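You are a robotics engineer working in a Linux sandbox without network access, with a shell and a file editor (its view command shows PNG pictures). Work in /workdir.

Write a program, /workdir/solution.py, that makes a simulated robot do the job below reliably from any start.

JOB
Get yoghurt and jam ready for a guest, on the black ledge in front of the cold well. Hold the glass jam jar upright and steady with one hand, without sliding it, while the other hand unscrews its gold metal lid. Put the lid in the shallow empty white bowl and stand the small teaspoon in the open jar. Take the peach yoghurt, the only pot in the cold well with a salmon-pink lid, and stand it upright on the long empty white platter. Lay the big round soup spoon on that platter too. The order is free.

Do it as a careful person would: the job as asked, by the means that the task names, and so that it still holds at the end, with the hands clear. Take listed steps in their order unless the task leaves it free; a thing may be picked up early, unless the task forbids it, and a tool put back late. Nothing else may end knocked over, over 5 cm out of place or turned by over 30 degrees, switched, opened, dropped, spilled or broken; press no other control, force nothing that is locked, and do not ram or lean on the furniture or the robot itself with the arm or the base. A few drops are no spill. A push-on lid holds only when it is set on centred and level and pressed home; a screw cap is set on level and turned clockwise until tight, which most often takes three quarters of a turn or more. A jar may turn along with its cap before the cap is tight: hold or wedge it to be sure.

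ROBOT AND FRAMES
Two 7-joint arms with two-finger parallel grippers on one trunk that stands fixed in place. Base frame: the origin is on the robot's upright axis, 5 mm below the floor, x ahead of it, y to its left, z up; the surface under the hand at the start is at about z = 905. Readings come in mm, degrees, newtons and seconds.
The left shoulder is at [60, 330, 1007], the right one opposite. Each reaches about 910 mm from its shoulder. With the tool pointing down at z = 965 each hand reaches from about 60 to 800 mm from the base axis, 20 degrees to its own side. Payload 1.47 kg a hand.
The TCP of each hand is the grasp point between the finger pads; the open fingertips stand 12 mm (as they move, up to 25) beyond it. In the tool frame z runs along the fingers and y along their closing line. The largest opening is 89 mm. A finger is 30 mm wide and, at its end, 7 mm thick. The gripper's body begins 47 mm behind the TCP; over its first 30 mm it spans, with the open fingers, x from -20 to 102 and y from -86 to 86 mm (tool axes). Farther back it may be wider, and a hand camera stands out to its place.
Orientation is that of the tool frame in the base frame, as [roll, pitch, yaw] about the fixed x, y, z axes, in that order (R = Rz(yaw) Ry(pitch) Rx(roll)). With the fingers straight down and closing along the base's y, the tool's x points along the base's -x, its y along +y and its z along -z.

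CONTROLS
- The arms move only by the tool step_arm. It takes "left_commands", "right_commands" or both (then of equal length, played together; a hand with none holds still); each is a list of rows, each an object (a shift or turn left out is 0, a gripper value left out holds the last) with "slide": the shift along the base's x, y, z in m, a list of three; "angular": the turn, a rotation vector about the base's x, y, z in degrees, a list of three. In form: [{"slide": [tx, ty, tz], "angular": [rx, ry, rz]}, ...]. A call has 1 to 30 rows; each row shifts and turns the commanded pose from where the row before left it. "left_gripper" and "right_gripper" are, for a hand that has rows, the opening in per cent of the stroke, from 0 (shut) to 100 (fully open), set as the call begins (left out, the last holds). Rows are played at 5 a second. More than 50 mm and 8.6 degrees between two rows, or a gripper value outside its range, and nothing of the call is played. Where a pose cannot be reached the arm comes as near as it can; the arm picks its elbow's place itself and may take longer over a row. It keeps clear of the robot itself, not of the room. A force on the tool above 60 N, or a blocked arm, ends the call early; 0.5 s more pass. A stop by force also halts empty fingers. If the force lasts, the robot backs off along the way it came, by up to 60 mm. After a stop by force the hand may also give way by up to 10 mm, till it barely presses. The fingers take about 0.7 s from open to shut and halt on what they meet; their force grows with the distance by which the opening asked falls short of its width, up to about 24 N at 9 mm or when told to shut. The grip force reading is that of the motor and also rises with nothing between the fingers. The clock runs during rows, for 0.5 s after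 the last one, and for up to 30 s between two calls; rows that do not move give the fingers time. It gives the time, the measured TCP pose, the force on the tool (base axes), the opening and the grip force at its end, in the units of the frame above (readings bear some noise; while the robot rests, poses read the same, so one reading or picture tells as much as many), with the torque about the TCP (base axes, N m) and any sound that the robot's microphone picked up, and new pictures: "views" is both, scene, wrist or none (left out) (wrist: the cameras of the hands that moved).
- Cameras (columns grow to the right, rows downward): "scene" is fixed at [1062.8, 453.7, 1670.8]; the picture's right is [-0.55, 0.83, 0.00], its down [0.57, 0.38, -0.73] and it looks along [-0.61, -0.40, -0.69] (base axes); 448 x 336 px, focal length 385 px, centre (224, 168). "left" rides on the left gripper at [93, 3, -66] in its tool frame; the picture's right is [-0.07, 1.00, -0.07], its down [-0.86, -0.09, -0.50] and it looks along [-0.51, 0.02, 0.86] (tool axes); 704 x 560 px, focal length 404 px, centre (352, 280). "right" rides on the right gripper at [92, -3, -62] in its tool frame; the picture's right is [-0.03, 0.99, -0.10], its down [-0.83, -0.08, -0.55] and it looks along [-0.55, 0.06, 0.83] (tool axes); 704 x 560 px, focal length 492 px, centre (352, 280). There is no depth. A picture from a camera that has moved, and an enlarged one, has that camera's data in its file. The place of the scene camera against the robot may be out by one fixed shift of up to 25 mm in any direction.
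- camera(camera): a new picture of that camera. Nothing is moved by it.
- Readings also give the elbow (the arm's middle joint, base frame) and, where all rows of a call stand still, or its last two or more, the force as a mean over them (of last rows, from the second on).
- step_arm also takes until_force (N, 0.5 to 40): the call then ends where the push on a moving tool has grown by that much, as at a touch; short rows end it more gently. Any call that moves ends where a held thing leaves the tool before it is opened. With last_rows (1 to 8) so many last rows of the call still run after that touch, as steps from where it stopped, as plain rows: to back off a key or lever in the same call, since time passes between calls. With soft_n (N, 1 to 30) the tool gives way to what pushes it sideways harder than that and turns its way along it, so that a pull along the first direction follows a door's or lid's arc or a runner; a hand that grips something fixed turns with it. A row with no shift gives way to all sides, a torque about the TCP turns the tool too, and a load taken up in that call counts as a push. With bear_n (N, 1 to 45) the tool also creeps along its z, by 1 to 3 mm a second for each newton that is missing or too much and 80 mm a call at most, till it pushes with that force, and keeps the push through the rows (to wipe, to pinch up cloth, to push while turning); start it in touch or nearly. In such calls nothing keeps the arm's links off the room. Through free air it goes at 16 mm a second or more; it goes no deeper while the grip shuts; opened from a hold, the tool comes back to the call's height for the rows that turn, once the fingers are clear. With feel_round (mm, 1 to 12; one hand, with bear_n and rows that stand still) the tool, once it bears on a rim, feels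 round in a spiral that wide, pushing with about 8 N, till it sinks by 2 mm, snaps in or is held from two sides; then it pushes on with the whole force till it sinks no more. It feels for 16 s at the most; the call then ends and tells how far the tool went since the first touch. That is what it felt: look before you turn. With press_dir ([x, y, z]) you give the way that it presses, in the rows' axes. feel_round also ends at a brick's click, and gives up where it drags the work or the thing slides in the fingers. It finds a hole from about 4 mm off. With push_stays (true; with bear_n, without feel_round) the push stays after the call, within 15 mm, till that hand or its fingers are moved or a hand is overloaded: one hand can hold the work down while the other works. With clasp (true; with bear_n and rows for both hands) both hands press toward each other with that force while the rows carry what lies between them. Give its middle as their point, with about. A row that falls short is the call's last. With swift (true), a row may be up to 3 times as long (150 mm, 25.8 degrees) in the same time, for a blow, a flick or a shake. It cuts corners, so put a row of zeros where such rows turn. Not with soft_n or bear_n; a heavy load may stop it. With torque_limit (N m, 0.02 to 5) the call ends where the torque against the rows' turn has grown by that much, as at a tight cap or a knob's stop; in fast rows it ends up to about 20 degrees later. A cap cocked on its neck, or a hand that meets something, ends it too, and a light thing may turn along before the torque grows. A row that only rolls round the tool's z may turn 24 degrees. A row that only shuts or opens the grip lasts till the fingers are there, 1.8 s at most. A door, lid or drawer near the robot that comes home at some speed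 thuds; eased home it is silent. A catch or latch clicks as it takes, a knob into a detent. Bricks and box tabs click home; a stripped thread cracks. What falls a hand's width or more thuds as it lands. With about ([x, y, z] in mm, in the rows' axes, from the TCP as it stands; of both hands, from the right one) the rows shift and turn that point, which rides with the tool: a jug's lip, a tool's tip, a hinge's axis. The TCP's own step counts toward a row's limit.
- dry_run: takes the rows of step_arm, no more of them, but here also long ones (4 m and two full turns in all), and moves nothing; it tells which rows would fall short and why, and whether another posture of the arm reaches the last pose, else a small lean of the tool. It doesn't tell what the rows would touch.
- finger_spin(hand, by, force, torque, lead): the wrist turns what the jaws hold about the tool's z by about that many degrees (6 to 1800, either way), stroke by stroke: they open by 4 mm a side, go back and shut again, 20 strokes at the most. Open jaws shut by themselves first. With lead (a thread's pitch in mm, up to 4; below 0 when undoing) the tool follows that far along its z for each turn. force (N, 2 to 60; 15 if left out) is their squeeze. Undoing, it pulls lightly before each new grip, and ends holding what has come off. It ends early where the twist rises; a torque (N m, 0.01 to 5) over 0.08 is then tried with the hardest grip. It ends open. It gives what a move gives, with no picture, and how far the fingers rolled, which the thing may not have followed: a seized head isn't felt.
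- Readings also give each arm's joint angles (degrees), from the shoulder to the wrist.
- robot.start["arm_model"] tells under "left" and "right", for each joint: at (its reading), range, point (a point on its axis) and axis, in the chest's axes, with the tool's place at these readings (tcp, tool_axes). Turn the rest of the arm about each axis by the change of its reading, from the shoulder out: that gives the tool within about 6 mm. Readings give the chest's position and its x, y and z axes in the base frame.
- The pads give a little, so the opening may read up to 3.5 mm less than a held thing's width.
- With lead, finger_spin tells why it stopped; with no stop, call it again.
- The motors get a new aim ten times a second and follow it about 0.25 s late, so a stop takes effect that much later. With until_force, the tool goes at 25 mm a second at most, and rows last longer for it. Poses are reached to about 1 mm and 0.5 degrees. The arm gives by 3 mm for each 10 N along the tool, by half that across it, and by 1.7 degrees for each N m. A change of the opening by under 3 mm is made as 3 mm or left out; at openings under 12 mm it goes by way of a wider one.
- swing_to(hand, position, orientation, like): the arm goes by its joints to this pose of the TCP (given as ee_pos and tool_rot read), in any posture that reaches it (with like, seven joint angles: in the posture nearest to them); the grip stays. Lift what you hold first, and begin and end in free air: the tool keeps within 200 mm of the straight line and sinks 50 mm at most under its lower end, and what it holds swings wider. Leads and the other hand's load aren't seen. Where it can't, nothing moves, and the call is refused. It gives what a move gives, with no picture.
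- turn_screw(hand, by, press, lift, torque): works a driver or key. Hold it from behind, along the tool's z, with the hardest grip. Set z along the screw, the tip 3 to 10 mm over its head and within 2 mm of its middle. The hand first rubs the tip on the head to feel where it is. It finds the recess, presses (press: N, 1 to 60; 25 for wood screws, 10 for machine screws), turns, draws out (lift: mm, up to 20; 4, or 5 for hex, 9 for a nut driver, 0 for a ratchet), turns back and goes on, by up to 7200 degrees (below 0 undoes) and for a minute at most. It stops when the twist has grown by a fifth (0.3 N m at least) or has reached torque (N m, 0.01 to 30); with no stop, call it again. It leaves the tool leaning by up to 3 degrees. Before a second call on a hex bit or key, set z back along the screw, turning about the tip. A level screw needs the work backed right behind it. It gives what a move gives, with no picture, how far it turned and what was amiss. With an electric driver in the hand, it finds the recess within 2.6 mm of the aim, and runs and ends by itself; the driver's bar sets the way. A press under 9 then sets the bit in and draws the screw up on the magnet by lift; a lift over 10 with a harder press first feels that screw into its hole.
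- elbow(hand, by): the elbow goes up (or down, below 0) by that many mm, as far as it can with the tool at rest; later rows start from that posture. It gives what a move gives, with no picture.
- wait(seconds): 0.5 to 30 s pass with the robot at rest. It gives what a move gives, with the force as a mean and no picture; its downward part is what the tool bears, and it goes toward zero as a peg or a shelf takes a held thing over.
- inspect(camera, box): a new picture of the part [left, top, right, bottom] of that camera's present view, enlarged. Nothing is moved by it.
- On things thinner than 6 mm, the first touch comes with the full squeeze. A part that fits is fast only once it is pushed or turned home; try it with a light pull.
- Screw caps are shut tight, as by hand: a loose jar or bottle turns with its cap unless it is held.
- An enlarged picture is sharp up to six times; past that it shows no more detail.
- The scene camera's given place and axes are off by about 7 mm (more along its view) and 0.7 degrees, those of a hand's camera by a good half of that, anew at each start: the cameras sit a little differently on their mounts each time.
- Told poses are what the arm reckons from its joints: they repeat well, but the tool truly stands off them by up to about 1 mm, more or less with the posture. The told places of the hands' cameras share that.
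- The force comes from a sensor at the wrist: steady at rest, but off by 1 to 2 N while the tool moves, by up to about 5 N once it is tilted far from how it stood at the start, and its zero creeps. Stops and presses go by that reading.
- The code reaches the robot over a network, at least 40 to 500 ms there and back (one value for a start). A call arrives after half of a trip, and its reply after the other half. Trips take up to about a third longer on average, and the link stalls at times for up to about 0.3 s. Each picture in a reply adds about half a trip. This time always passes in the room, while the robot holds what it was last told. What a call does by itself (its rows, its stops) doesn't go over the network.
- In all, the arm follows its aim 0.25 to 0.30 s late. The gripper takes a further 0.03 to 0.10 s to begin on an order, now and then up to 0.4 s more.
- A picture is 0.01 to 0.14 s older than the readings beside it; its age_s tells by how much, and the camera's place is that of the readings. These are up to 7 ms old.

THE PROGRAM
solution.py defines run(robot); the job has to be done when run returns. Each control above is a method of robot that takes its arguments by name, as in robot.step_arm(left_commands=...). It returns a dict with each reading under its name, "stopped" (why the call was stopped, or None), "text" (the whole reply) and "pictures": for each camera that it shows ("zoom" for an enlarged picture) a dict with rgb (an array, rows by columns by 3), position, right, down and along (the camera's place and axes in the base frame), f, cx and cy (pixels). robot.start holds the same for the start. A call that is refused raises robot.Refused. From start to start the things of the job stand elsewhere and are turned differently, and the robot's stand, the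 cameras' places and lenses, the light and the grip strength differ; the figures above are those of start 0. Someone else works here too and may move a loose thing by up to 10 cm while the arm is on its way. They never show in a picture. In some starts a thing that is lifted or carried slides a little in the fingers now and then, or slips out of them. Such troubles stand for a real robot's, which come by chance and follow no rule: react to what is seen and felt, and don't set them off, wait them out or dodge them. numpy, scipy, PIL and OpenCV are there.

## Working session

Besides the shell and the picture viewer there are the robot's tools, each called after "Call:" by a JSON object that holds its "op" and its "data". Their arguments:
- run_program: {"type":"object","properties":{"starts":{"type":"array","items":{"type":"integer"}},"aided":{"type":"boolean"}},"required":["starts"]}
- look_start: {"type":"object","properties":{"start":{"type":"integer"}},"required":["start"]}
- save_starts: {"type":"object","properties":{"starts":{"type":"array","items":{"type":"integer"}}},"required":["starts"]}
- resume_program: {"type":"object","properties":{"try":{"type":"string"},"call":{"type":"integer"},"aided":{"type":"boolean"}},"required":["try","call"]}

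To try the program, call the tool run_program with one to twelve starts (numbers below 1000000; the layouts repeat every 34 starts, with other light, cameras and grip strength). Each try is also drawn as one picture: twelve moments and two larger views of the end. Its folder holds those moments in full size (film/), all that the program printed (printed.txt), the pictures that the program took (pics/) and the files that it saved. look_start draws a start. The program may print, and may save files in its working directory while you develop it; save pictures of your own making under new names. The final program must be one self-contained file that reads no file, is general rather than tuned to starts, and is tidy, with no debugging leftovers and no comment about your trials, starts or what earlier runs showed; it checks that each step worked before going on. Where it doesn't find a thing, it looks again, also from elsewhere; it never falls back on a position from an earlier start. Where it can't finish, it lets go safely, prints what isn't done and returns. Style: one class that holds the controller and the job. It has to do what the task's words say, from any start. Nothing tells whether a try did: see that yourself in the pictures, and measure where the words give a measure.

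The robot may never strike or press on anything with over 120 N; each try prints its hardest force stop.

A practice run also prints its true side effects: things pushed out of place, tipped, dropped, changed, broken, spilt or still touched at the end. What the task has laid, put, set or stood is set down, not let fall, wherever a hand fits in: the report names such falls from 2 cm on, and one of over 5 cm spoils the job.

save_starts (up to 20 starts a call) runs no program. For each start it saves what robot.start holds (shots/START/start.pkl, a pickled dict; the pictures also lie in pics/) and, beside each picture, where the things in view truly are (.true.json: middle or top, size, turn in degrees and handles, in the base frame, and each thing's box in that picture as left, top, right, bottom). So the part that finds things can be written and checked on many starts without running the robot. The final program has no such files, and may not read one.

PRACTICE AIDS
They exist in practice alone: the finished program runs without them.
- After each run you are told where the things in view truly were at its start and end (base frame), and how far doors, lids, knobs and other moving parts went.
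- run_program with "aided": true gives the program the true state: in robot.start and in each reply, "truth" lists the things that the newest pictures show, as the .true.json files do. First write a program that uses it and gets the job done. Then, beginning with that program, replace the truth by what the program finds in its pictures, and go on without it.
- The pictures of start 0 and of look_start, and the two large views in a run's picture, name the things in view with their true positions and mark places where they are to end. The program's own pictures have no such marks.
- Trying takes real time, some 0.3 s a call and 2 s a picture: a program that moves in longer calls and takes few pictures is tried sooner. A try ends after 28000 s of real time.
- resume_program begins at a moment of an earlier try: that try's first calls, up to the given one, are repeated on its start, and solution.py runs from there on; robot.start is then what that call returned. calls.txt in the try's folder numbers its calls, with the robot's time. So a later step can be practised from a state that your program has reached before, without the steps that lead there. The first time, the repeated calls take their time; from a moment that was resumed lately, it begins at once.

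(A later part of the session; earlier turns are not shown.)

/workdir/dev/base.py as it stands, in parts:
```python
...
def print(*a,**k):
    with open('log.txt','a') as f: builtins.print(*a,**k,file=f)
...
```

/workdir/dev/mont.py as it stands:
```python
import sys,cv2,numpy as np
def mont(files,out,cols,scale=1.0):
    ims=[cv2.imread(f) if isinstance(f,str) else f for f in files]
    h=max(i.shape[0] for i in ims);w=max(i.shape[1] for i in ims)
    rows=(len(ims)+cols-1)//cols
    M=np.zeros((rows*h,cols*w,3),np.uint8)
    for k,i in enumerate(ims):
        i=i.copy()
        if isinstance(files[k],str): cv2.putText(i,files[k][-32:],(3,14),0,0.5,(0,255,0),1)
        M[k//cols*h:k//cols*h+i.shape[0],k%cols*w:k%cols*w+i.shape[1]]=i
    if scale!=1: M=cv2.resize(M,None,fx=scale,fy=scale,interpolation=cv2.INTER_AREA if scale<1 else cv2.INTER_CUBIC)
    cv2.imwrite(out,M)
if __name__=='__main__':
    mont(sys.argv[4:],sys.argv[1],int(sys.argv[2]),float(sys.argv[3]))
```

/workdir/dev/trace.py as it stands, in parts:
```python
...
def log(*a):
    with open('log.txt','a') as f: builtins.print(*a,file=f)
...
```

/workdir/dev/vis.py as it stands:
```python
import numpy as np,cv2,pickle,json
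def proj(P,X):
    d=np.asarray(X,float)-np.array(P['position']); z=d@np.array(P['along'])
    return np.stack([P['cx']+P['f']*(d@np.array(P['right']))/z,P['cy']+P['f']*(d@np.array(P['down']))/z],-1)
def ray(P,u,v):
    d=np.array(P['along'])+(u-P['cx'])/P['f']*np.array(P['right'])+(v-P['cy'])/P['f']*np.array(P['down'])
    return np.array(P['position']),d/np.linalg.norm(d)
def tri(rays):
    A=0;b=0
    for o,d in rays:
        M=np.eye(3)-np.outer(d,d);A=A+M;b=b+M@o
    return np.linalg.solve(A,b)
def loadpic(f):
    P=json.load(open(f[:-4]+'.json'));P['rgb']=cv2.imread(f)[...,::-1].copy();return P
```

```bash
cd /workdir && sed -n 534,720p src/d_job.py
```

```text
    def jar_grasps(self, heading):
        """The poses of the hand that holds the jar from the side and of the one that turns its lid."""
        return ((self.places["jar"].foot + 52 * UP - 6 * toward(heading), aim(heading, 80)),
                (self.places["lid"].foot + fingertip(61) * UP, aim(heading)))

    def open_jar(self):
        for hand in SIDE:
            self.park(hand)
        plan = self.plan_jar()
        if plan is None:
            if "teaspoon" in self.room and plan_distance(self.room["jar"], self.places["teaspoon"].foot) < 220:
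                self.take_teaspoon()
            raise RuntimeError("there is no room yet to hold the jar")
        holder, heading, joints, top_joints = plan
        turner = OTHER[holder]
        if not (self.travel(holder, joints) and self.shift(holder, -70 * UP, step=5, until_force=4)
                and self.travel(turner, top_joints)):
            self.lost.add("lid")
            raise RuntimeError("the hands didn't get to the jar")
        self.confirm("lid", self.snapshot(turner))
        self.reach_in(holder, "lid", self.jar_grasps(heading)[0])
        self.confirm("lid", self.snapshot(turner))
        self.close_on(holder, "jar")
        self.reach_in(turner, "lid", self.jar_grasps(heading)[1])
        self.unscrew(holder, turner)
        position, rot = self.command[turner]
        self.places["lid"] = self.places["lid"]._replace(foot=position - fingertip(61) * UP)
        self.take_up(turner, "lid")
        self.shift(turner, 25 * UP, step=4)
        self.back_out()

    def unscrew(self, holder, turner):
        """Turn the lid anticlockwise, stroke by stroke and yielding sideways, until it follows a light pull."""
        position, rot = self.command[turner]
        for _ in range(12):
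            self.grip(turner, 73)
            self.move(turner, [(position, turn(-40 * UP) @ rot)], settle=2)
            unloaded = self.force(turner)
            self.close_on(turner, "lid")
            for angle, pace, rise in ((-32, 2, 0.1), (40, 8, 0.65)):
                position = position + at(np.clip(0.4 * (self.force(turner) - unloaded), -1, 1), rise)
                if not self.move(turner, [(position, turn(angle * UP) @ rot)], angle=pace, settle=2):
                    raise RuntimeError("the lid doesn't turn")
            if not self.grips(holder, "jar"):
                raise RuntimeError("the jar isn't held any more")
            for pull in (3.5, 5.5, 9):
                self.move(turner, [(position + pull * UP, turn(40 * UP) @ rot)], step=1.2, settle=3)
                if self.force(turner)[2] < unloaded[2] - 1.5:
                    break
            else:
                return
            self.move(turner, [(position, turn(40 * UP) @ rot)], step=2)
        raise RuntimeError("the lid doesn't come off")

    def serve_lid(self):
        if self.jar_is_shut():
            self.open_jar()
        elif not (self.held or self.take_flat("lid", [(0, heading, 0) for heading in range(0, 360, 30)], 60)):
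            raise RuntimeError("no hand has a way to the lid")
        if not self.check_hold():
            return
        floor = at(self.places["bowl"].foot, self.table + 10)
        self.deliver([self.pose_for(floor, turn(yaw * UP)) for yaw in range(0, 360, 30)], 6)

    def pot_grasps(self, hand):
        """Grasps of the pot, best under its rim, that clear its neighbours; a leaning hand reaches farther."""
        foot, grasps = self.places["pot"].foot, []
        needed_lean = (self.stretch(hand, np.array([foot, self.platter_spot(92, 0)])) - 640) / 4.3
        for swing, lean, aside, depth in product(range(-100, 101, 4), (0, 10, 17, 24, 30), (0, 3, 6, 9), (29, 10)):
            rot = aim(self.bearing(hand, foot) + swing, lean)
            position = foot + 66 * UP + rot @ [-aside - lean / 6, 0, depth]
            way = [backed((position, rot), distance) for distance in range(0, 60, 8)]
            gap = self.room_gap(np.array([p - position + foot + 56 * UP for p, _ in way]), 30, ("pot", "well"))
            for opening in (STROKE, 66):
                gap = gap > 0 and min(gap, self.hand_gap(way, opening, ("pot", "well")))
            if gap > 0:
                worth = 8 * min(gap, 4) + 3 * depth - 0.5 * lean - 0.25 * aside ** 2 + 30 * np.sum(lean > needed_lean)
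                grasps.append((way[0], worth))
        return grasps

    def serve_yoghurt(self):
        if not self.held:
            hand, pose = self.approach("pot", self.pot_grasps, STROKE)
            if hand is None:
                self.lost.add("pot")
                raise RuntimeError("no hand has a way to the pot")
            self.reach_in(hand, "pot", pose)
            self.confirm("pot", self.snapshot(hand))
            self.close_on(hand, "pot")
            self.take_up(hand, "pot")
            self.move(hand, [backed(pose, 56)], step=6)
        self.deliver([self.pose_for(self.platter_spot(92, 0), turn(yaw * UP)) for yaw in range(0, 360, 15)], 30)

    def take_teaspoon(self):
        self.locate("teaspoon")
        spots = [(along, heading, worth + heading / 6) for along, worth in ((-48, 90), (-56, 60), (-15, 0), (5, 0))
                 for heading in (0, 180)]
        self.take_spoon("teaspoon", spots)

    def stand_anew(self):
        """Take the teaspoon that has fallen into the jar by its handle, lift it, and stand it there by hand."""
        place = self.places["teaspoon"]
        handle = place.foot + 28 * toward(place.yaw) + 136 * UP
        grasps = [((handle, aim(place.yaw + flip)), 0) for flip in (0, 180)]
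        hand, pose = self.approach("teaspoon", lambda hand: grasps, 40)
        if hand is None:
            raise RuntimeError("no hand has a way to the teaspoon")
        self.reach_in(hand, "teaspoon", pose)
        self.close_on(hand, "teaspoon")
        self.take_up(hand, "teaspoon")
        self.shift(hand, 30 * UP, step=4)
        self.set_down(pose, 40, "jar")

    def serve_teaspoon(self):
        if self.held and self.held.doubtful:
            return self.put_aside()
        if not self.held and stands(self.places["teaspoon"]):
            return self.stand_anew()
        if not self.held:
            self.take_teaspoon()
        watcher, poses = OTHER[self.held.hand], []
        jar = self.places["jar"].foot
        for view in self.look(watcher, jar + 100 * UP, 330, self.bearing(watcher, jar), 75):
            self.confirm("jar", view)
        balls = hand_balls(10)
        for heading in range(0, 360, 10):
            axes = turn(heading * UP) @ turn([0, -77, 0]) @ turn(180 * UP)
            tip = self.places["jar"].foot + 3 * UP - 13 * toward(heading)
            position, rot = self.pose_for(tip - axes @ TIP, axes)
            rise = max(rise_over(self.room["jar"], position + balls[:, :3] @ rot.T, balls[:, 3] + 4).max(), 0)
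            if rise < 13:
                poses.append((position + rise * UP, rot))
        self.deliver(poses, 40, watcher)

    def serve(self, name, step):
        """Carry out a step until its thing is home, recovering from whatever goes wrong."""
        self.setbacks = 0
        for _ in range(10):
            try:
                if self.held and self.held.name != name:
                    self.put_aside()
                self.locate(HOME[name])
                self.locate(name)
                if self.is_served(name):
                    return
                step()
            except (RuntimeError, self.robot.Refused) as trouble:
                print(trouble)
                log("TROUBLE", trouble)
                self.setbacks += 1
                self.check_hold()
                self.back_out()
                if self.setbacks > 4:
                    break
        self.let_go()

    def look_over(self):
        """Find the served things anew where they belong."""
        for home in ("jar", "bowl", "platter"):
            served = [name for name in HOME if HOME[name] == home and self.is_served(name)]
            if served:
                views = self.look_around(laid_out(self.places[home])[0].mean(0))
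                self.find(home, views, self.places[home].foot)
                self.lost |= {name for name in served if not self.find(name, views, self.places[name].foot)}

    def serve_all(self):
        steps = {"soup spoon": self.serve_soup_spoon, "lid": self.serve_lid,
                 "pot": self.serve_yoghurt, "teaspoon": self.serve_teaspoon}
        self.survey()
        for _ in range(2):
            for name, step in steps.items():
                if name != "teaspoon" or not self.jar_is_shut():
                    self.serve(name, step)
            self.look_over()
            if all(self.is_served(name) for name in steps):
                return

    def withdraw(self):
        """Leave both hands empty and out of the way."""
        self.back_out()
        self.let_go()
        for hand in 2 * sorted(SIDE, key=lambda hand: -self.pose(hand)[0][2]):
            self.park(hand)

    def run(self):
        for stage in (self.serve_all, self.withdraw):
```

```bash
cd /workdir && sed -n 372,465p runs/047_start229/log.txt | grep -v dry_run | cut -c1-250
```

```text
CONFIRM teaspoon [ 0.5  0.2 -0. ] -0.8 0.59 seen 0.35
239 take_flat/close_on/grip r 1 {'right_gripper': 0.0} t 466.6 [374.2, -279.9, 928.0] [180, -12, -86] F [0.4, -0.1, 0.1] w 8.4 28.0 q [14, -25, 2, 148, -13, 61, 109]   
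240 take_flat/shift/move r 1  t 467.8 [374.3, -280.1, 930.1] [180, -12, -86] F [0.4, 0.1, -0.1] w 8.4 28.0 q [14, -26, 2, 148, -13, 61, 109]   
      INHAND tea [  0.7   0.2 -12.8] tilt 0 14 w 8.4
      TRUE tea [371, -235, 909] 94.0 0 [902.0, 916.0] [[373.0, -254.0, 909.0]]
241 travel/<genexpr>/swing l 0  t 470.2 [392.6, 533.4, 1161.1] [-179, -21, 29] F [-0.1, -0.3, 0.9] w 88.0 0.0 q [-30, -32, -1, 121, -1, 70, -1] off 0  
242 travel/<genexpr>/swing l 0  t 471.9 [499.1, 448.2, 1146.2] [-178, -32, 13] F [0.0, -0.3, 0.8] w 88.0 0.1 q [-13, -28, -1, 126, -2, 50, 0] off 0  
243 travel/<genexpr>/swing l 0  t 473.5 [563.2, 314.9, 1133.9] [-177, -42, -4] F [0.0, -0.2, 0.6] w 88.0 0.1 q [3, -24, -1, 131, -3, 30, 1] off 0  
244 travel/<genexpr>/swing l 0  t 475.3 [567.1, 156.7, 1126.4] [-177, -53, -22] F [-0.2, -0.2, 0.4] w 88.0 0.1 q [19, -19, 0, 137, -4, 9, 2] off 0  
245 travel/<genexpr>/swing l 0  t 476.9 [505.0, 5.7, 1122.7] [-177, -64, -39] F [-0.3, 0.4, 0.4] w 88.0 0.2 q [35, -15, 1, 142, 1, -11, -2] off 6  
246 travel/<genexpr>/swing l 0  t 478.5 [384.3, -111.9, 1121.8] [-179, -75, -55] F [-1.1, -0.1, 0.5] w 88.0 0.1 q [53, -11, -1, 147, -5, -31, 3] off 1  
247 serve_teaspoon/look/snapshot r 0 {'seconds': 0.5} t 479.9 [374.5, -280.5, 929.7] [180, -12, -86] F [0.3, 0.2, 0.0] w 8.4 28.2 q [14, -26, 2, 148, -13, 61, 109]   
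248 serve_teaspoon/look/snapshot camera {'camera': 'left'} 
CONFIRM jar [-0.4  0.3  0. ] -0.0 0.78 seen 1.0
NOTE jar [ 487.8 -280.8  900.9] 0.0 0.977 0.74
CARRY teaspoon right 12 [ 487. -283. 1029.] 70 top 247
250 deliver/carry/move r 8  t 486.1 [374.4, -280.2, 979.3] [180, -12, -86] F [0.4, 0.0, -0.3] w 8.4 27.7 q [14, -28, 2, 142, -12, 70, 107]   
      INHAND tea [  0.5   0.3 -12.6] tilt 0 14 w 8.4
      TRUE tea [371, -235, 958] 93.0 0 [951.0, 966.0] [[373.0, -254.0, 958.0]]
251 deliver/carry/move r 30  t 493.1 [459.2, -282.9, 1086.2] [-180, -23, 70] F [0.0, 0.2, -0.4] w 8.4 28.2 q [58, -37, -48, 123, -7, 70, -55]   
      INHAND tea [  0.4  -0.3 -13.1] tilt 11 25 w 8.4
      TRUE tea [445, -321, 1057] -111.0 11 [1036.0, 1078.0] [[452.0, -303.0, 1061.0]]
252 deliver/carry/move r 10  t 496.1 [485.4, -283.8, 1147.4] [-179, -75, 69] F [-0.6, 0.7, 0.2] w 8.4 28.0 q [67, -68, -64, 135, 11, 45, -73]   
      INHAND tea [  1.   -0.4 -13.4] tilt 63 77 w 8.4
      TRUE tea [484, -286, 1098] -111.0 63 [1032.0, 1163.0] [[488.0, -277.0, 1115.0]]
253 _dip2/dip/snapshot r 0 {'seconds': 0.5} t 497.6 [485.5, -283.9, 1147.5] [-179, -75, 70] F [-0.7, 0.6, 0.4] w 8.4 28.1 q [67, -67, -64, 135, 11, 45, -73]   
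254 _dip2/dip/snapshot camera {'camera': 'left'} 
CONFIRM jar [-0.4  0.8  0. ] 0.0 0.82 seen 0.92
NOTE jar [ 487.4 -280.   900.9] 0.0 0.977 0.75
255 dip/shift/move r 3  t 499.9 [489.1, -271.5, 1147.9] [-179, -75, 70] F [-0.5, 0.4, 0.3] w 8.4 28.2 q [69, -67, -64, 135, 12, 43, -72]   
      INHAND tea [  0.4  -0.  -13.4] tilt 63 77 w 8.4
      TRUE tea [488, -274, 1098] -111.0 63 [1032.0, 1163.0] [[492.0, -265.0, 1115.0]]
256 _dip2/dip/move r 9 {'until_force': 3} t 502.8 [489.1, -271.2, 1108.3] [-179, -75, 69] F [-0.6, 0.4, 0.4] w 8.4 27.8 q [68, -68, -68, 139, 11, 41, -76]   
      TRUE jar [490, -276, 952] -133.0 0 [900.0, 1003.0] 
      INHAND tea [  0.9  -0.8 -14.2] tilt 61 77 w 8.4
      TRUE tea [487, -274, 1059] -112.0 61 [995.0, 1124.0] [[491.0, -265.0, 1076.0]]
257 _dip2/dip/snapshot r 0 {'seconds': 0.5} t 504.3 [489.1, -271.2, 1108.8] [-179, -75, 70] F [-0.7, 0.3, 0.4] w 8.4 27.7 q [68, -68, -68, 139, 11, 41, -76]   
258 _dip2/dip/snapshot camera {'camera': 'left'} 
CONFIRM jar [ 1.   2.1 -0. ] -0.0 0.75 seen 0.75
NOTE jar [ 488.5 -277.9  900.9] 0.0 0.977 0.49
DIP 80 True [ 4.1 13.   0. ] [ 1.   2.1 -0. ]
259 _dip2/dip/move r 7 {'until_force': 3} t 507.4 [487.4, -278.0, 1083.7] [-179, -75, 69] F [-0.7, 0.6, 0.3] w 8.4 27.5 q [68, -69, -71, 141, 10, 40, -79]   
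      TRUE jar [494, -269, 952] -133.0 0 [900.0, 1003.0] 
      INHAND tea [  1.4  -0.1 -14.3] tilt 61 77 w 8.4
      TRUE tea [486, -281, 1035] -112.0 61 [970.0, 1099.0] [[489.0, -272.0, 1052.0]]
260 _dip2/dip/snapshot r 0 {'seconds': 0.5} t 508.9 [487.5, -278.0, 1083.8] [-179, -75, 70] F [-0.7, 0.4, 0.3] w 8.4 27.5 q [68, -69, -71, 141, 10, 40, -79]   
261 _dip2/dip/snapshot camera {'camera': 'left'} 
CONFIRM jar [-0.   1.9  0. ] 0.0 0.43 seen 0.66
TROUBLE the jar isn't where it was
262 serve/back_out/move r 7  t 512.0 [489.7, -271.5, 1148.3] [179, -75, 71] F [-0.7, 0.7, 0.4] w 8.4 28.0 q [69, -67, -64, 135, 12, 43, -73]   
      INHAND tea [ 0.7  0.3 -2.4] tilt 61 63 w 8.4
      TRUE tea [489, -275, 1099] -111.0 61 [1035.0, 1164.0] [[492.0, -266.0, 1116.0]]
263 travel/<genexpr>/swing l 0  t 514.4 [464.8, -114.2, 1123.7] [-166, -64, -64] F [-1.0, -0.3, 0.6] w 88.0 0.1 q [50, -6, -2, 132, 0, -11, -7] off 4  
264 travel/<genexpr>/swing l 0  t 516.0 [515.2, -116.4, 1127.4] [-166, -53, -65] F [-0.9, -0.5, 0.8] w 88.0 0.1 q [53, 0, -8, 117, 15, 9, -26] off 10  
265 travel/<genexpr>/swing l 0  t 517.6 [536.9, -124.7, 1138.1] [-172, -46, -69] F [-1.0, -0.3, 0.7] w 88.0 0.1 q [36, 6, 6, 102, 24, 28, -40] off 1  
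266 travel/<genexpr>/swing l 0  t 519.2 [534.3, -137.9, 1167.6] [-178, -45, -78] F [-1.1, -0.4, 0.8] w 88.0 0.1 q [32, 12, 7, 87, 34, 48, -54] off 0  
267 travel/<genexpr>/swing l 0  t 520.9 [511.9, -143.8, 1214.9] [-180, -50, -95] F [-1.7, -0.4, 0.7] w 88.0 0.0 q [26, 17, 10, 73, 43, 68, -69] off 1  
268 <genexpr>/look/snapshot r 0 {'seconds': 0.5} t 522.3 [489.7, -271.8, 1148.0] [179, -75, 71] F [-0.4, 0.6, 0.1] w 8.4 27.8 q [69, -67, -64, 135, 12, 43, -73]   
269 <genexpr>/look/snapshot camera {'camera': 'left'} 
270 travel/<genexpr>/swing l 0  t 525.0 [486.3, -178.5, 1198.2] [175, -36, -73] F [-1.4, -0.6, 1.0] w 88.0 0.1 q [38, 18, 6, 70, 21, 64, -35] off 1  
271 travel/<genexpr>/swing l 0  t 527.0 [458.4, -214.2, 1213.9] [180, -34, -55] F [-1.0, -0.6, 0.8] w 88.0 0.0 q [52, 18, 2, 68, 0, 61, -1] off 1  
272 <genexpr>/look/snapshot r 0 {'seconds': 0.5} t 528.5 [489.6, -271.9, 1148.0] [179, -75, 71] F [-0.3, 0.2, 0.4] w 8.4 27.8 q [69, -67, -64, 135, 12, 43, -73]   
273 <genexpr>/look/snapshot camera {'camera': 'left'} 
274 travel/<genexpr>/swing l 0  t 531.0 [423.4, -219.8, 1200.7] [-176, -33, -42] F [-0.7, -0.6, 1.0] w 88.0 0.0 q [62, 16, -1, 72, -15, 62, 23] off 0  
275 travel/<genexpr>/swing l 0  t 532.8 [392.4, -224.3, 1201.0] [-175, -40, -30] F [-0.4, -0.4, 0.9] w 88.0 0.1 q [70, 14, -3, 76, -30, 64, 46] off 1  
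276 travel/<genexpr>/swing l 0  t 534.5 [361.9, -230.5, 1215.0] [-180, -50, -15] F [-0.4, -0.5, 0.7] w 88.0 0.1 q [77, 12, -4, 79, -45, 66, 70] off 3  
277 <genexpr>/look/snapshot r 0 {'seconds': 0.5} t 536.0 [489.6, -271.8, 1148.0] [179, -75, 71] F [-0.2, 0.4, 0.3] w 8.4 28.0 q [69, -67, -64, 135, 12, 43, -73]   
278 <genexpr>/look/snapshot camera {'camera': 'left'} 
FIND jar 3 [([490.0, -265.0, 901.0], 0, 0.77), ([528.0, -369.0, 901.0], 0, 0.34), ([555.0, -412.0, 901.0], 0, 0.34)]
NOTE jar [ 490.2 -265.4  900.5] 0.0 0.995 0.77
279 travel/<genexpr>/swing l 0  t 539.3 [497.4, -57.7, 1217.0] [-173, -42, -5] F [0.0, -0.3, 0.9] w 88.0 0.0 q [64, 4, -10, 85, -37, 70, 58] off 7  
280 travel/<genexpr>/swing l 0  t 541.9 [552.5, 134.1, 1215.2] [-170, -34, 5] F [0.1, -0.4, 0.8] w 88.0 0.1 q [36, -4, -3, 92, -30, 74, 46] off 0  
281 travel/<genexpr>/swing l 0  t 543.5 [533.7, 309.1, 1209.7] [-169, -26, 17] F [0.1, -0.1, 1.0] w 88.0 0.1 q [15, -12, -2, 98, -23, 78, 34] off 0  
282 travel/<genexpr>/swing l 0  t 545.2 [463.3, 441.9, 1201.4] [-172, -18, 27] F [-0.1, -0.3, 1.0] w 88.0 0.0 q [-6, -20, -1, 104, -15, 82, 21] off 0  
      INHAND tea [4.7 0.3 0.8] tilt 63 63 w 8.1
      TRUE tea [490, -271, 1102] -111.0 63 [1037.0, 1168.0] [[493.0, -262.0, 1120.0]]
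283 travel/<genexpr>/swing l 0  t 547.0 [367.0, 523.9, 1192.4] [-175, -13, 36] F [-0.2, -0.3, 1.0] w 88.0 0.0 q [-27, -28, -1, 110, -7, 86, 9] off 0  
284 travel/<genexpr>/swing l 0  t 548.6 [270.3, 559.1, 1180.4] [180, -10, 45] F [-0.2, -0.5, 1.0] w 88.0 0.0 q [-46, -36, -1, 116, 0, 90, -2] off 0  
TROUBLE there is no place to put the teaspoon down
TROUBLE there is no place to put the teaspoon down
TROUBLE there is no place to put the teaspoon down
285 let_go/shift/move r 30 {'until_force': 3} t 564.5 [489.8, -271.6, 1024.3] [179, -75, 71] F [-0.9, 0.6, 1.2] w 8.1 27.9 q [70, -70, -79, 144, 8, 35, -86]  stopped in row 27 (right hand): the force on the tool changed by as much as was asked; the c
      TRUE jar [511, -233, 952] -135.0 0 [900.0, 1003.0] 
      INHAND tea [ 4.7 -0.2  0.8] tilt 63 63 w 8.1
      TRUE tea [490, -271, 978] -111.0 63 [913.0, 1044.0] [[493.0, -262.0, 995.0]]
286 serve/let_go/grip r 1 {'right_gripper': 31.573033707865168} t 565.9 [489.8, -271.7, 1024.2] [179, -75, 71] F [-0.7, 0.5, 0.6] w 27.9 0.0 q [70, -70, -79, 144, 8, 35, -86]   
      TRUE tea [450, -233, 909] -59.0 8 [897.0, 920.0] [[440.0, -216.0, 909.0]]
287 serve/let_go/move r 11  t 569.1 [455.9, -363.0, 1050.4] [179, -75, 71] F [-0.6, 0.6, 0.6] w 27.9 0.0 q [57, -72, -77, 138, 6, 54, -85]   
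      TRUE tea [449, -234, 907] -58.0 18 [896.0, 919.0] [[439.0, -217.0, 907.0]]
288 travel/<genexpr>/swing r 0  t 571.2 [429.6, -362.0, 1089.9] [-160, -46, 35] F [-0.4, 1.1, 0.3] w 27.9 0.1 q [47, -62, -56, 137, -6, 60, -43] off 1  
289 travel/<genexpr>/swing r 0  t 573.3 [413.3, -358.6, 1110.9] [-170, -25, 10] F [0.4, 0.8, 0.3] w 27.9 0.0 q [38, -53, -34, 136, -18, 66, 1] off 2  
290 travel/<genexpr>/swing r 0  t 575.4 [408.5, -350.2, 1130.2] [175, -28, -21] F [0.8, 0.5, 0.0] w 27.9 0.0 q [29, -45, -14, 134, -32, 73, 45] off 2  
291 travel/<genexpr>/swing r 0  t 577.4 [414.3, -324.3, 1154.3] [180, -50, -55] F [0.8, 0.2, 0.5] w 27.9 0.0 q [21, -37, 7, 133, -46, 79, 89] off 2  
```

```bash
cd /workdir && cat src/bb_shapes.py
```

```text
# ---------------------------------------------------------------------------- finding things

# A thing's outline (points over its foot, outward normals), the picture layer in which it stands out,
# whether it is known to be the brighter side, the turn after which it looks the same, and the way it faces.
Shape = namedtuple("Shape", "points normals layer brighter period face", defaults=[UP])
# Where a shape stands: the middle of its foot, its heading, its scale and how well it fits the pictures.
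Place = namedtuple("Place", "shape foot yaw scale score")


def ellipse(middle, long, wide, height, count, span=360, facing=1):
    angles = np.radians((np.arange(count) + 0.5) * span / count - span / 2)
    points = np.column_stack([middle + long * np.cos(angles), wide * np.sin(angles), np.full(count, height)])
    normals = np.column_stack([wide * np.cos(angles), long * np.sin(angles), np.zeros(count)])
    return points, facing * normals / np.linalg.norm(normals, axis=1, keepdims=True)


def edge(start, end, normal, count):
    return np.linspace(start, end, count), np.tile(normal, (count, 1))


def outline(parts, layer, brighter, period):
    return Shape(*(np.vstack(rows) for rows in zip(*parts)), layer, brighter, period)


def spoon_outline(length, scoop, width, height):
    end, neck = 4 - length / 2, length / 2 - scoop - 4
    butt = ellipse(end, -4, length / 28, 2.5, 6, 120, facing=-1)
    sides = [edge((end, k * length / 28, 2.5), (neck, k * length / 60, 0.9 * height), (0, k, 0), 20) for k in (-1, 1)]
    head = ellipse((length - scoop) / 2, scoop / 2, width / 2, 0.8 * height, 46, 320)
    return outline([butt, *sides, head], "light", False, 360)


def tilted(shape, rot, shift=0.0):
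    return shape._replace(points=shape.points @ rot.T + shift, normals=shape.normals @ rot.T, face=rot @ shape.face)


SHAPES = {
    "platter": outline([edge((-150, 87.5 * k, 20), (150, 87.5 * k, 20), (0, k, 0), 30) for k in (-1, 1)]
                       + [edge((162 * k, -75, 20), (162 * k, 75, 20), (k, 0, 0), 24) for k in (-1, 1)],
                       "light", True, 180),
    "bowl": outline([ellipse(0, 76, 76, 48, 90)], "light", True, 0),
    "lid": outline([ellipse(0, 30.5, 30.5, 13, 60)], "warmth", True, 0),
    "pot": outline([ellipse(0, 36.5, 36.5, 66, 60), ellipse(0, 17.5, 17.5, 66, 40, facing=-1)], "warmth", True, 0),
    "jar": outline([ellipse(0, 28, 28, 102, 60), ellipse(0, 25, 25, 102, 60)], "light", False, 0),
    "soup spoon": spoon_outline(177, 48, 47, 18),
    "teaspoon": spoon_outline(140, 46, 29, 14),
}
# The teaspoon's handle as it leans more or less on the jar's rim, over the jar's foot.
SHAFT = outline([edge((-35, 2.7 * k, 0), (30, 4.9 * k, 0), (0, k, 0), 22) for k in (-1, 1)], "light", False, 360)
STANDING = [tilted(SHAFT, turn([0, lean - 90, 0]), [22, 0, 103]) for lean in (25, 20, 15, 10)]
FAINT_EDGE = 0.05


def agreement(slope, brighter):
    """Slopes (complex) brought to about unit length; where the sign doesn't count, their angle is doubled."""
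    unit = slope * (1 / np.hypot(np.abs(slope), FAINT_EDGE))
    return -unit if brighter else unit ** 2


def edge_field(views, layer, grid, brighter):
    """The edges on which the views agree, on a level grid."""
    cell = grid[1, 0, 0] - grid[0, 0, 0]
    fields = []
    for view in views:
        along_x, along_y = np.gradient(cv2.GaussianBlur(sample(view, layer, grid), (5, 5), 0.8), cell)
        fields.append(agreement(along_x + 1j * along_y, brighter))
    return mean_seen(fields, doubt=0.5).astype(np.complex64)


def search(views, shape, z, low, high, ground, count):
    """The best places for a shape at height z, its middle over a block and between the corners low and high."""
    size = np.linalg.norm(shape.points[:, :2], axis=1).max()
    cell = 2.5 if size > 100 else 1.5
    grid = plane(np.subtract(low, size), np.add(high, size), z + shape.points[:, 2].mean(), cell)
    padded = [fft.next_fast_len(n) for n in grid.shape[:2]]
    spectrum = fft.fft2(edge_field(views, shape.layer, grid, shape.brighter), padded)
    best, best_yaw = np.full(grid.shape[:2], -1.0), np.zeros(grid.shape[:2])
    for yaw in np.arange(0, max(shape.period, 1), np.degrees(2.5 * cell / size)):
        points, normals = (rows @ turn(yaw * UP).T for rows in shape[:2])
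        kernels = np.zeros((2, *padded), np.complex64)
        np.add.at(kernels, (2 * np.arange(len(points)) // len(points), *np.round(points[:, :2] / cell).astype(int).T),
                  (normals[:, 0] + 1j * normals[:, 1]) ** (1 if shape.brighter else 2) * 2 / len(points))
        score = fft.ifft2(spectrum * fft.fft2(kernels).conj()).real.min(0)[:grid.shape[0], :grid.shape[1]]
        best_yaw[score > best] = yaw
        best = np.maximum(best, score)
    inside = (grid[..., :2] >= low).all(-1) & (grid[..., :2] <= high).all(-1)
    best[~inside | (plan_distance(ground, grid) > -5)] = -1
    places = []
    while len(places) < count and best.max() > 0.1:
        peak = np.unravel_index(best.argmax(), best.shape)
        places.append(refine(views, Place(shape, at(grid[peak], z), best_yaw[peak], 1.0, 0.0)))
        best[np.linalg.norm(grid - grid[peak], axis=-1) < 25] = -1
    return sorted(places, key=lambda place: -place.score)


def stands(place):
    return place.shape.face[2] < 0.6


def axes_of(place):
    """The axes of a thing that lies level or dips along its length."""
    return turn(place.yaw * UP) @ turn([0, np.degrees(np.arcsin(place.shape.face[0])), 0])


def laid_out(place):
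    rot = turn(place.yaw * UP)
    return place.foot + place.shape.points * [place.scale, place.scale, 1] @ rot.T, place.shape.normals @ rot.T


def overlap(place, other):
    """The share of an outline that runs along another."""
    return np.mean(cdist(laid_out(place)[0][:, :2], laid_out(other)[0][:, :2]).min(1) < 6)


def share_seen(view, place):
    return np.isfinite(sample(view, "light", laid_out(place)[0][None])).mean()


def fit_along(views, place):
    """For each point of an outline, from -1 to 1: how well the pictures' edges follow it there, to within 1 mm."""
    shape, (points, normals) = place.shape, laid_out(place)
    tangents = np.cross(turn(place.yaw * UP) @ shape.face, normals)
    cross = points[:, None] + np.stack([normals, -normals, tangents, -tangents], 1)
    slopes = [[sample(view, shape.layer, cross + off * normals[:, None]) @ np.array([1, -1, 1j, -1j]) / 2
               for view in views] for off in (-1, 0, 1)]
    return mean_seen(agreement(np.array(slopes), shape.brighter).real.max(0))


def fit_score(views, place):
    """From about 0 to 1: the fit of the half of the outline that fits worse."""
    return float(min(half.mean() for half in np.array_split(fit_along(views, place), 2)))


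def refine(views, place):
    """Slide and turn an outline onto the nearest edges; with several views, also raise and size it."""
    offsets = np.arange(-6, 6.01, 0.25)
    play = np.array([20, 20, 2.5, 10, 0.03] if len(views) > 1 else [20, 20, 0.01, 10, 0.0001])
    change, start, shape = np.zeros(5), place, place.shape
    for window in (4, 2.5, 1.5, 1.2):
        points, normals = laid_out(place)
        arms = (points - place.foot) * [1, 1, 0]
        normal_matrix, pull = np.diag(play ** -2.0), -change / play ** 2
        for view in views:
            profile = sample(view, shape.layer, points[:, None] + offsets[:, None] * normals[:, None])
            slope = -4 * ndimage.gaussian_filter1d(profile, 2.5, axis=1, order=1, mode="nearest")
            slope = np.nan_to_num(slope if shape.brighter else np.abs(slope))
            peaks = (slope > FAINT_EDGE) & (slope == ndimage.maximum_filter1d(slope, 3, axis=1))
            appeal = peaks * np.minimum(slope, 0.25) * np.exp(-0.5 * (offsets / window) ** 2)
            sight = points - view["pose"][0]
            rates = np.column_stack([normals[:, :2], -np.sum(sight * normals, 1) / np.minimum(sight[:, 2], -1),
                                     np.radians(np.cross(arms, normals)[:, 2]), np.sum(arms * normals, 1)])
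            weighted = rates.T * appeal.max(1)
            normal_matrix += weighted @ rates
            pull += weighted @ offsets[appeal.argmax(1)]
        change += np.linalg.solve(normal_matrix, pull)
        place = Place(shape, start.foot + change[:3], start.yaw + change[3], start.scale + change[4], 0.0)
    return place._replace(score=fit_score(views, place))


def best_tilt(views, place, aslant):
    """The best fit near a place for a spoon, which may lie tipped to a side or, if so told, aslant on a rim."""
    rolls = [turn([roll, 0, 0]) for roll in (-18, 18)]
    tilts = [place._replace(shape=tilted(place.shape, rot, 8 * (UP - rot @ UP))) for rot in rolls]
    if aslant:
        tilts += [place._replace(shape=tilted(place.shape, turn([0, pitch, 0])), foot=place.foot + rise * UP)
                  for pitch in range(-24, 25, 6) for rise in (0, 6)]
    return max(place, *(refine(views, tilt) for tilt in tilts), key=lambda place: place.score + place.shape.face[2])


def best_line(slopes, grid, headings, low, high):
    """The heading and offset (low to high) of the straight edge that gets brighter along that heading."""
    best = []
    for heading in headings:
        offset = np.round((grid @ toward(heading) - low) / 2).astype(int)
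        within = (offset >= 0) & (offset < (high - low) / 2)
        votes = np.bincount(offset[within], slopes[within] @ toward(heading)[:2])
        best.append((votes.max(), heading, low + 2 * votes.argmax()))
    return max(best)[1:]


def lid_hue(view, place):
    """The hue of a pot's lid against its own white label: 0 is red, 60 yellow."""
    points = laid_out(place)[0][:60]
    middle = points.mean(0)
    coloured, white = (np.nanmedian(sample(view, "rgb", middle + np.multiply.outer(rings, points - middle)), (0, 1))
                       for rings in ([0.57, 0.9], [0.4, 0.43]))
    red, green, blue = coloured / (white + 1)
    return np.degrees(np.arctan2(0.866 * (green - blue), red - (green + blue) / 2))


# ---------------------------------------------------------------------------- the things of the job

# Where each thing is to end.
HOME = {"soup spoon": "platter", "lid": "bowl", "pot": "platter", "teaspoon": "jar"}
# For each spoon, the one for which it may be mistaken.
SPOONS = {"soup spoon": "teaspoon", "teaspoon": "soup spoon"}
# Length, width, corner radius and height.
BULK = {"platter": (326, 176, 10, 22), "bowl": (152, 152, 76, 50), "jar": (72, 72, 36, 103), "lid": (62, 62, 31, 14),
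        "pot": (72, 72, 36, 66), "soup spoon": (177, 46, 20, 18), "teaspoon": (140, 29, 14, 14)}
# The heights over the ledge at which a thing may stand.
LEVELS = {"platter": (0,), "bowl": (0,), "jar": (0,), "lid": (92, 3), "pot": (-130, 2),
          "soup spoon": (0, 6), "teaspoon": (0, 6)}
# The score from which an outline counts as found.
LEAST_SCORE = {"platter": 0.6, "bowl": 0.6, "jar": 0.58, "lid": 0.72, "pot": 0.52, "soup spoon": 0.63, "teaspoon": 0.66}
# The hue of the peach yoghurt's lid.
SALMON = 10
# The width of a spoon's handle.
HANDLE = 8
# The teaspoon's tip, over its foot.
TIP = np.array([70.0, 0.0, 13.0])
# The openings between which the fingers have hold of a thing.
WIDTHS = {"jar": (62, 80), "lid": (54, 68), "pot": (50, 80), "soup spoon": (2, 53), "teaspoon": (2, 35)}
# A thing in a hand: its foot, its axes and its balls in the tool frame, and whether a touch may have shifted it.
Held = namedtuple("Held", "name hand foot axes balls doubtful", defaults=[False])


def load_balls(name):
    """A carried thing as rows of (x, y, z, radius) over its foot."""
    long, wide, _, height = BULK[name]
    if long > wide:
        return np.array([(x, 0, height / 2, height / 2) for x in np.linspace(-0.45, 0.45, 9) * long]
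                        + [(long / 2 - 23, k * (wide - height) / 2, height / 2, height / 2) for k in (-1, 1)])
    return np.array([(*((long / 2 - 7) * toward(heading)[:2]), z, 7)
                     for heading in range(0, 360, 30) for z in (7, height - 7)])
```

```bash
cd /workdir && cat src/b_vision.py; sed -n 445,456p runs/047_start229/log.txt | cut -c1-200; ls runs/047_start229/pics | wc -l; cat dev/lab.py
```

```text
# ---------------------------------------------------------------------------- pictures

def make_view(picture, hand):
    """A picture with its camera; 'told' is the camera's pose before any correction."""
    told = np.array(picture["position"], float), np.array([picture[k] for k in ("right", "down", "along")]).T
    rgb = np.asarray(picture["rgb"], np.float32)
    return {"hand": hand, "told": told, "pose": told, "f": picture["f"],
            "centre": np.array([picture["cx"], picture["cy"]]) - 0.5, "free": np.ones(rgb.shape[:2], np.uint8),
            "rgb": rgb, "light": 0.25 * np.sqrt(rgb.mean(-1) + 4),
            "warmth": cv2.GaussianBlur(1.5 * np.log((rgb[..., 0] + 16) / (rgb[..., 1:].min(-1) + 16)), (0, 0), 0.8)}


def corrected(pose, error):
    """A camera's pose after a shift and a turn along its own axes."""
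    return pose[0] + pose[1] @ error[:3], pose[1] @ turn(error[3:])


def project(view, points):
    local = (points - view["pose"][0]) @ view["pose"][1]
    return view["centre"] + view["f"] * local[..., :2] / np.maximum(local[..., 2:], 1.0)


def sight_lines(view, pixels, rot):
    local = np.column_stack([(pixels - view["centre"]) / view["f"], np.ones(len(pixels))])
    return local / np.linalg.norm(local, axis=1, keepdims=True) @ rot.T


def hide_balls(view, centres, radii):
    """The view without the pixels that these balls cover."""
    free, depths = view["free"].copy(), (centres - view["pose"][0]) @ view["pose"][1][:, 2]
    for pixel, depth, radius in zip(project(view, centres), depths, radii):
        if depth > radius + 15:
            cv2.circle(free, tuple(pixel.astype(int).tolist()), int(view["f"] * radius / depth), 0, -1)
    return dict(view, free=free)


def sample(view, layer, points):
    """A layer of a picture at a grid of points in the room; NaN where the view doesn't show them."""
    pixels = project(view, points).astype(np.float32)
    values = cv2.remap(view[layer], pixels, None, cv2.INTER_LINEAR, borderMode=cv2.BORDER_REPLICATE)
    values[cv2.remap(view["free"], pixels, None, cv2.INTER_NEAREST) == 0] = np.nan
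    return values


def plane(low, high, z, cell):
    """A level grid of points; rows run along x and columns along y."""
    x, y = np.meshgrid(np.arange(low[0], high[0], cell), np.arange(low[1], high[1], cell), indexing="ij")
    return np.dstack([x, y, np.full(x.shape, z)])


def mean_seen(layers, doubt=0.0):
    """The mean over views that ignores NaN; doubt draws what few views show toward zero."""
    layers = np.asarray(layers)
    return np.nansum(layers, 0) / (np.isfinite(layers).sum(0) + doubt + 1e-6)


def match_views(views):
    """Features that two views share, as (index, index, pixels, pixels)."""
    sift, matcher = cv2.SIFT_create(1500, contrastThreshold=0.02), cv2.BFMatcher()
    features = []
    for view in views:
        grey = np.clip(255 * (view["rgb"].mean(-1) / 255) ** 0.7, 0, 255).astype(np.uint8)
        points, codes = sift.detectAndCompute(grey, view["free"])
        features.append((np.array([point.pt for point in points]) - 0.25, codes))
    matches = []
    for i, j in combinations([k for k, (pixels, _) in enumerate(features) if len(pixels) > 10], 2):
        pairs = np.array([(a.queryIdx, a.trainIdx) for a, b in matcher.knnMatch(features[i][1], features[j][1], 2)
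                          if a.distance < 0.75 * b.distance], int).reshape(-1, 2)
        here, there = features[i][0][pairs[:, 0]], features[j][0][pairs[:, 1]]
        points, miss = cross_lines(views, [view["pose"] for view in views], (i, j, here, there))
        good = np.flatnonzero((np.abs(miss) < 16) & (points[:, 2] > 700) & (points[:, 2] < 1030))
        if len(good) >= 6:
            good = good[::1 + len(good) // 80]
            matches.append((i, j, here[good], there[good]))
    return matches


def cross_lines(views, poses, match):
    """Where the sight lines of matched features cross, and by how many pixels they miss each other."""
    i, j, here, there = match
    a, b = sight_lines(views[i], here, poses[i][1]), sight_lines(views[j], there, poses[j][1])
    base, normal = poses[j][0] - poses[i][0], np.cross(a, b)
    size = np.linalg.norm(normal, axis=1) + 1e-9
    reach = np.sum(np.cross(base, b) * normal, 1) / size ** 2
    spread = np.hypot(np.linalg.norm(np.cross(base, a), axis=1), np.linalg.norm(np.cross(base, b), axis=1))
    return poses[i][0] + a * reach[:, None], views[i]["f"] * (normal @ base) / (spread + 1e-9)


def on_plane(view, pixels, pose, z):
    lines = sight_lines(view, pixels, pose[1])
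    return (pose[0] + lines * (z - pose[0][2]) / np.minimum(lines[:, 2:], -0.01))[:, :2]


def speckles(view):
    """The pixels of the small light grains in the dark stone."""
    fine, ground = (cv2.GaussianBlur(np.log(view["rgb"].mean(-1) + 12), (0, 0), sigma) for sigma in (1.0, 2.5))
    blob = fine - ground
    around = cv2.dilate(fine, cv2.circle(np.zeros((11, 11), np.uint8), (5, 5), 5, 1))
    peaks = (blob == cv2.dilate(blob, np.ones((7, 7)))) & (fine > around + 0.08) & (around < np.log(110))
    peaks &= ndimage.binary_erosion(view["free"], iterations=3)
    rows, columns = np.nonzero(peaks)
    best = np.argsort(-blob[rows, columns])[:150]
    rows, columns = rows[best], columns[best]

    def vertex(before, after):
        return 0.5 * (before - after) / (before + after - 2 * blob[rows, columns] - 1e-9)

    return np.column_stack([columns + vertex(blob[rows, columns - 1], blob[rows, columns + 1]),
                            rows + vertex(blob[rows - 1, columns], blob[rows + 1, columns])])


def match_speckles(views, grains, poses, z, within):
    """Speckles that two views put on the same spot of the level z, as (index, index, pixels, pixels)."""
    spots = [on_plane(view, pixels, pose, z) for view, pixels, pose in zip(views, grains, poses)]
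    matches = []
    for i, j in combinations(range(len(views)), 2):
        here, there = np.nonzero(cdist(spots[i], spots[j]) < within)
        if len(here) >= 3:
            matches.append((i, j, grains[i][here], grains[j][there]))
    return matches


def calibrate(views, rough_level):
    """From overlapping views: how each camera truly sits on its mount, and the height of the ledge."""
    features, grains = match_views(views), [speckles(view) for view in views]
    mount_play, arm_play = np.array([2.5, 2.5, 4.5, 0.25, 0.25, 0.25]), np.repeat([0.5, 0.06], 3)

    def poses_for(x):
        errors = dict(zip(SIDE, x[1:13].reshape(2, 6) * mount_play))
        return errors, [corrected(view["told"], errors[view["hand"]] + own * arm_play)
                        for view, own in zip(views, x[13:].reshape(-1, 6))]

    def misses(x, shared):
        poses, z = poses_for(x)[1], rough_level + 20 * x[0]
        apart = [on_plane(views[i], here, poses[i], z) - on_plane(views[j], there, poses[j], z)
                 for i, j, here, there in shared]
        return np.concatenate([[0.0], *(cross_lines(views, poses, match)[1] for match in features),
                               *(gap.ravel() for gap in apart)])

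    def improved(x, shared, tolerance):
        miss = misses(x, shared)
        slopes = np.array([(misses(x + nudge, shared) - miss) / 0.01 for nudge in 0.01 * np.eye(len(x))])
        weighted = slopes / (tolerance * (1 + (miss / tolerance) ** 2)) ** 2
        return x - np.linalg.solve(weighted @ slopes.T + np.eye(len(x)), weighted @ miss + x)

    x = np.zeros(13 + 6 * len(views))
    for tolerance in (6, 3, 1.5, 1):
        x = improved(x, [], tolerance)
    poses = poses_for(x)[1]
    x[0] = max(np.arange(-1.5, 1.5, 0.05), key=lambda rise: sum(
        len(match[2]) for match in match_speckles(views, grains, poses, rough_level + 20 * rise, 3)))
    for tolerance in (4, 2, 1, 0.7, 0.7):
        shared = match_speckles(views, grains, poses_for(x)[1], rough_level + 20 * x[0], 2.5 * tolerance)
        x = improved(x, shared, tolerance)
    return poses_for(x)[0], rough_level + 20 * x[0]


281 travel/<genexpr>/swing l 0  t 543.5 [533.7, 309.1, 1209.7] [-169, -26, 17] F [0.1, -0.1, 1.0] w 88.0 0.1 q [15, -12, -2, 98, -23, 78, 34] off 0  
282 travel/<genexpr>/swing l 0  t 545.2 [463.3, 441.9, 1201.4] [-172, -18, 27] F [-0.1, -0.3, 1.0] w 88.0 0.0 q [-6, -20, -1, 104, -15, 82, 21] off 0  
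      INHAND tea [4.7 0.3 0.8] tilt 63 63 w 8.1
      TRUE tea [490, -271, 1102] -111.0 63 [1037.0, 1168.0] [[493.0, -262.0, 1120.0]]
283 travel/<genexpr>/swing l 0  t 547.0 [367.0, 523.9, 1192.4] [-175, -13, 36] F [-0.2, -0.3, 1.0] w 88.0 0.0 q [-27, -28, -1, 110, -7, 86, 9] off 0  
284 travel/<genexpr>/swing l 0  t 548.6 [270.3, 559.1, 1180.4] [180, -10, 45] F [-0.2, -0.5, 1.0] w 88.0 0.0 q [-46, -36, -1, 116, 0, 90, -2] off 0  
TROUBLE there is no place to put the teaspoon down
TROUBLE there is no place to put the teaspoon down
TROUBLE there is no place to put the teaspoon down
285 let_go/shift/move r 30 {'until_force': 3} t 564.5 [489.8, -271.6, 1024.3] [179, -75, 71] F [-0.9, 0.6, 1.2] w 8.1 27.9 q [70, -70, -79, 144, 8, 35, -86]  stopped in row 27 (right hand): the force 
      TRUE jar [511, -233, 952] -135.0 0 [900.0, 1003.0] 
      INHAND tea [ 4.7 -0.2  0.8] tilt 63 63 w 8.1
230
import sys,glob,json,re,os,time,pickle
sys.path.insert(0,'/workdir/dev')
for f in sorted(glob.glob('/workdir/src/[ab]*.py')): exec(compile(open(f).read(),f,'exec'))
from vis import loadpic
from mont import mont
np.set_printoptions(suppress=True,precision=1,linewidth=200)
def truth(d):
    s=int(re.search(r'start(\d+)',d).group(1))%34;T={}
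    N={'apricot jam jar':'jar','lid':'lid','teaspoon':'tea','peach yoghurt pot':'pot','spare platter':'platter','soup spoon':'soup','spare bowl':'bowl'}
    for c in ('scene','left','right'):
        for t in json.load(open(f'/workdir/shots/{s}/pics/000_{c}.true.json'))['things']:
            if 'centre' in t and t['name'] in N: T[N[t['name']]]=t
    return T
def loadviews(d,n=11):
    V=[]
    for f in sorted(glob.glob(d+'/pics/*.png'),key=lambda f:(int(os.path.basename(f).split('_')[0]),f)):
        if 'scene' in f or '/000_' in f: continue
        v=make_view(loadpic(f),'left' if 'left' in f else 'right');v['file']=f
        A=np.array([[0,1,0],[-.85,0,-.527],[-.527,0,.85]]).T
        R=v['told'][1]@A.T;p=v['told'][0]-R@[92,0,-64]
        b=hand_balls(89);b=b[b[:,0]<50]
        v=hide_balls(v,p+b[:,:3]@R.T,b[:,3]+12)
        V.append(v)
        if len(V)==n: break
    return V
def calibrated(d):
    V=loadviews(d)
    if not os.path.exists(d+'/cal.pkl'):
        pickle.dump((*calibrate(V,902),0),open(d+'/cal.pkl','wb'))
    e,z,n=pickle.load(open(d+'/cal.pkl','rb'))
    for v in V: v['pose']=corrected(v['told'],e[v['hand']])
    return V,e,n,z
def show(a,lo=None,hi=None):
    a=np.nan_to_num(a)
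    if lo is not None: a=(a-lo)/(hi-lo)*255
    a=np.clip(a,0,255).astype(np.uint8)
    return np.ascontiguousarray(np.dstack([a]*3) if a.ndim==2 else a[...,::-1])
def pic(d,n):
    f=glob.glob(f'{d}/pics/{n:03d}_*.png')[0];V,e,_,z=calibrated(d) if not os.path.exists(d+'/cal.pkl') else (None,pickle.load(open(d+'/cal.pkl','rb'))[0],0,0)
    v=make_view(loadpic(f),'left' if 'left' in f else 'right');v['pose']=corrected(v['told'],e[v['hand']]);v['file']=f
    return v
def crop(v,p,mm,size=500,pts=(),gamma=0.6):
    c=project(v,np.array(p,float));r=v['f']*mm/np.linalg.norm(p-v['pose'][0]);s=size/2/r
    M=np.array([[s,0,size/2-s*c[0]],[0,s,size/2-s*c[1]]])
    im=show(255*(np.clip(cv2.warpAffine(v['rgb'],M,(size,size),flags=cv2.INTER_CUBIC),0,255)/255)**gamma)
    for P,col in zip(pts,[(0,0,255),(0,255,0),(255,0,0),(0,255,255),(255,0,255),(255,255,0)]*3):
        for q in project(v,P): cv2.circle(im,tuple((M@[*q,1]).round().astype(int).tolist()),1,col,-1)
    return im
def finds(d,name,nv=3):
    """views used by each FIND of that name"""
    out=[];files=[f for f in sorted(glob.glob(d+'/pics/*.png'),key=lambda f:int(os.path.basename(f).split('_')[0])) if '/000_' not in f];k=0
    for l in open(d+'/log.txt'):
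        if re.match(r'\d+ \S*snapshot',l) and "camera" in l: k+=1
        if l.startswith(f'FIND {name} {nv} '): out.append([int(os.path.basename(f).split('_')[0]) for f in files[k-nv:k]])
    return out
```

```bash
cd /workdir && cat > /tmp/dips.py <<'E'
import sys; sys.path.insert(0,'/workdir/dev')
from lab import *
def dips(d):
    """(picture file, tool pos, rot, true tea) at the first look of each dip"""
    files=[f for f in sorted(glob.glob(d+'/pics/*.png'),key=lambda f:int(os.path.basename(f).split('_')[0])) if '/000_' not in f];k=0;out=[]
    prev='';true=None;pose=None
    for l in open(d+'/log.txt'):
        if 'TRUE tea' in l: true=l.strip()
        if re.match(r'\d+ deliver/carry/move',l): pose=l;prev='carry'
        if re.match(r'\d+ \S*snapshot',l) and 'camera' in l:
            k+=1
            if 'dip/snapshot' in l and prev=='carry': out.append((files[k-1],pose,true))
            prev=''
    return out
if __name__=='__main__':
    F=[]
    for d in sys.argv[1:]:
        for f,p,t in dips(d): print(f,p[:110],t);F.append(f)
    os.system('python3 /workdir/dev/mont.py /tmp/m.png 3 0.8 '+' '.join(F))
E
python3 /tmp/dips.py runs/047_*
```

```text
runs/047_start219/pics/259_left.png 222 deliver/carry/move r 22  t 341.0 [438.6, -221.3, 1144.9] [180, -80, 70] F [0.3, 0.3, 0.5] w 8.4 28.3 q [-5 TRUE tea [440, -220, 1095] -110.0 68 [1028.0, 1163.0] [[442.0, -213.0, 1113.0]]
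runs/047_start227/pics/352_right.png 308 deliver/carry/move l 23  t 475.0 [368.8, 213.2, 1149.3] [-180, -69, -70] F [-0.3, 0.1, 0.0] w 8.4 25.0 q [ TRUE tea [366, 221, 1099] 109.0 57 [1036.0, 1161.0] [[370.0, 210.0, 1115.0]]
runs/047_start227/pics/480_left.png 431 deliver/carry/move r 10  t 640.0 [381.1, 177.2, 1139.7] [174, -89, 126] F [2.3, 1.8, 1.5] w 8.4 24.6 q [-1 TRUE tea [377, 186, 1090] -62.0 77 [1021.0, 1160.0] [[374.0, 190.0, 1109.0]]
runs/047_start228/pics/440_right.png 393 deliver/carry/move l 21  t 592.5 [432.4, -117.0, 1144.4] [176, 85, 96] F [1.6, -0.4, -0.6] w 8.4 23.6 q [6 TRUE tea [434, -113, 1099] 95.0 57 [1036.0, 1161.0] [[435.0, -124.0, 1115.0]]
runs/047_start228/pics/610_right.png 557 deliver/carry/move l 21  t 817.5 [436.2, -130.7, 1140.4] [-169, -89, -140] F [2.1, 0.5, 0.0] w 8.4 23.8 q  TRUE tea [430, -138, 1090] 48.0 77 [1020.0, 1160.0] [[427.0, -142.0, 1109.0]]
runs/047_start229/pics/297_left.png 252 deliver/carry/move r 10  t 496.1 [485.4, -283.8, 1147.4] [-179, -75, 69] F [-0.6, 0.7, 0.2] w 8.4 28.0 q [ TRUE tea [484, -286, 1098] -111.0 63 [1032.0, 1163.0] [[488.0, -277.0, 1115.0]]
```

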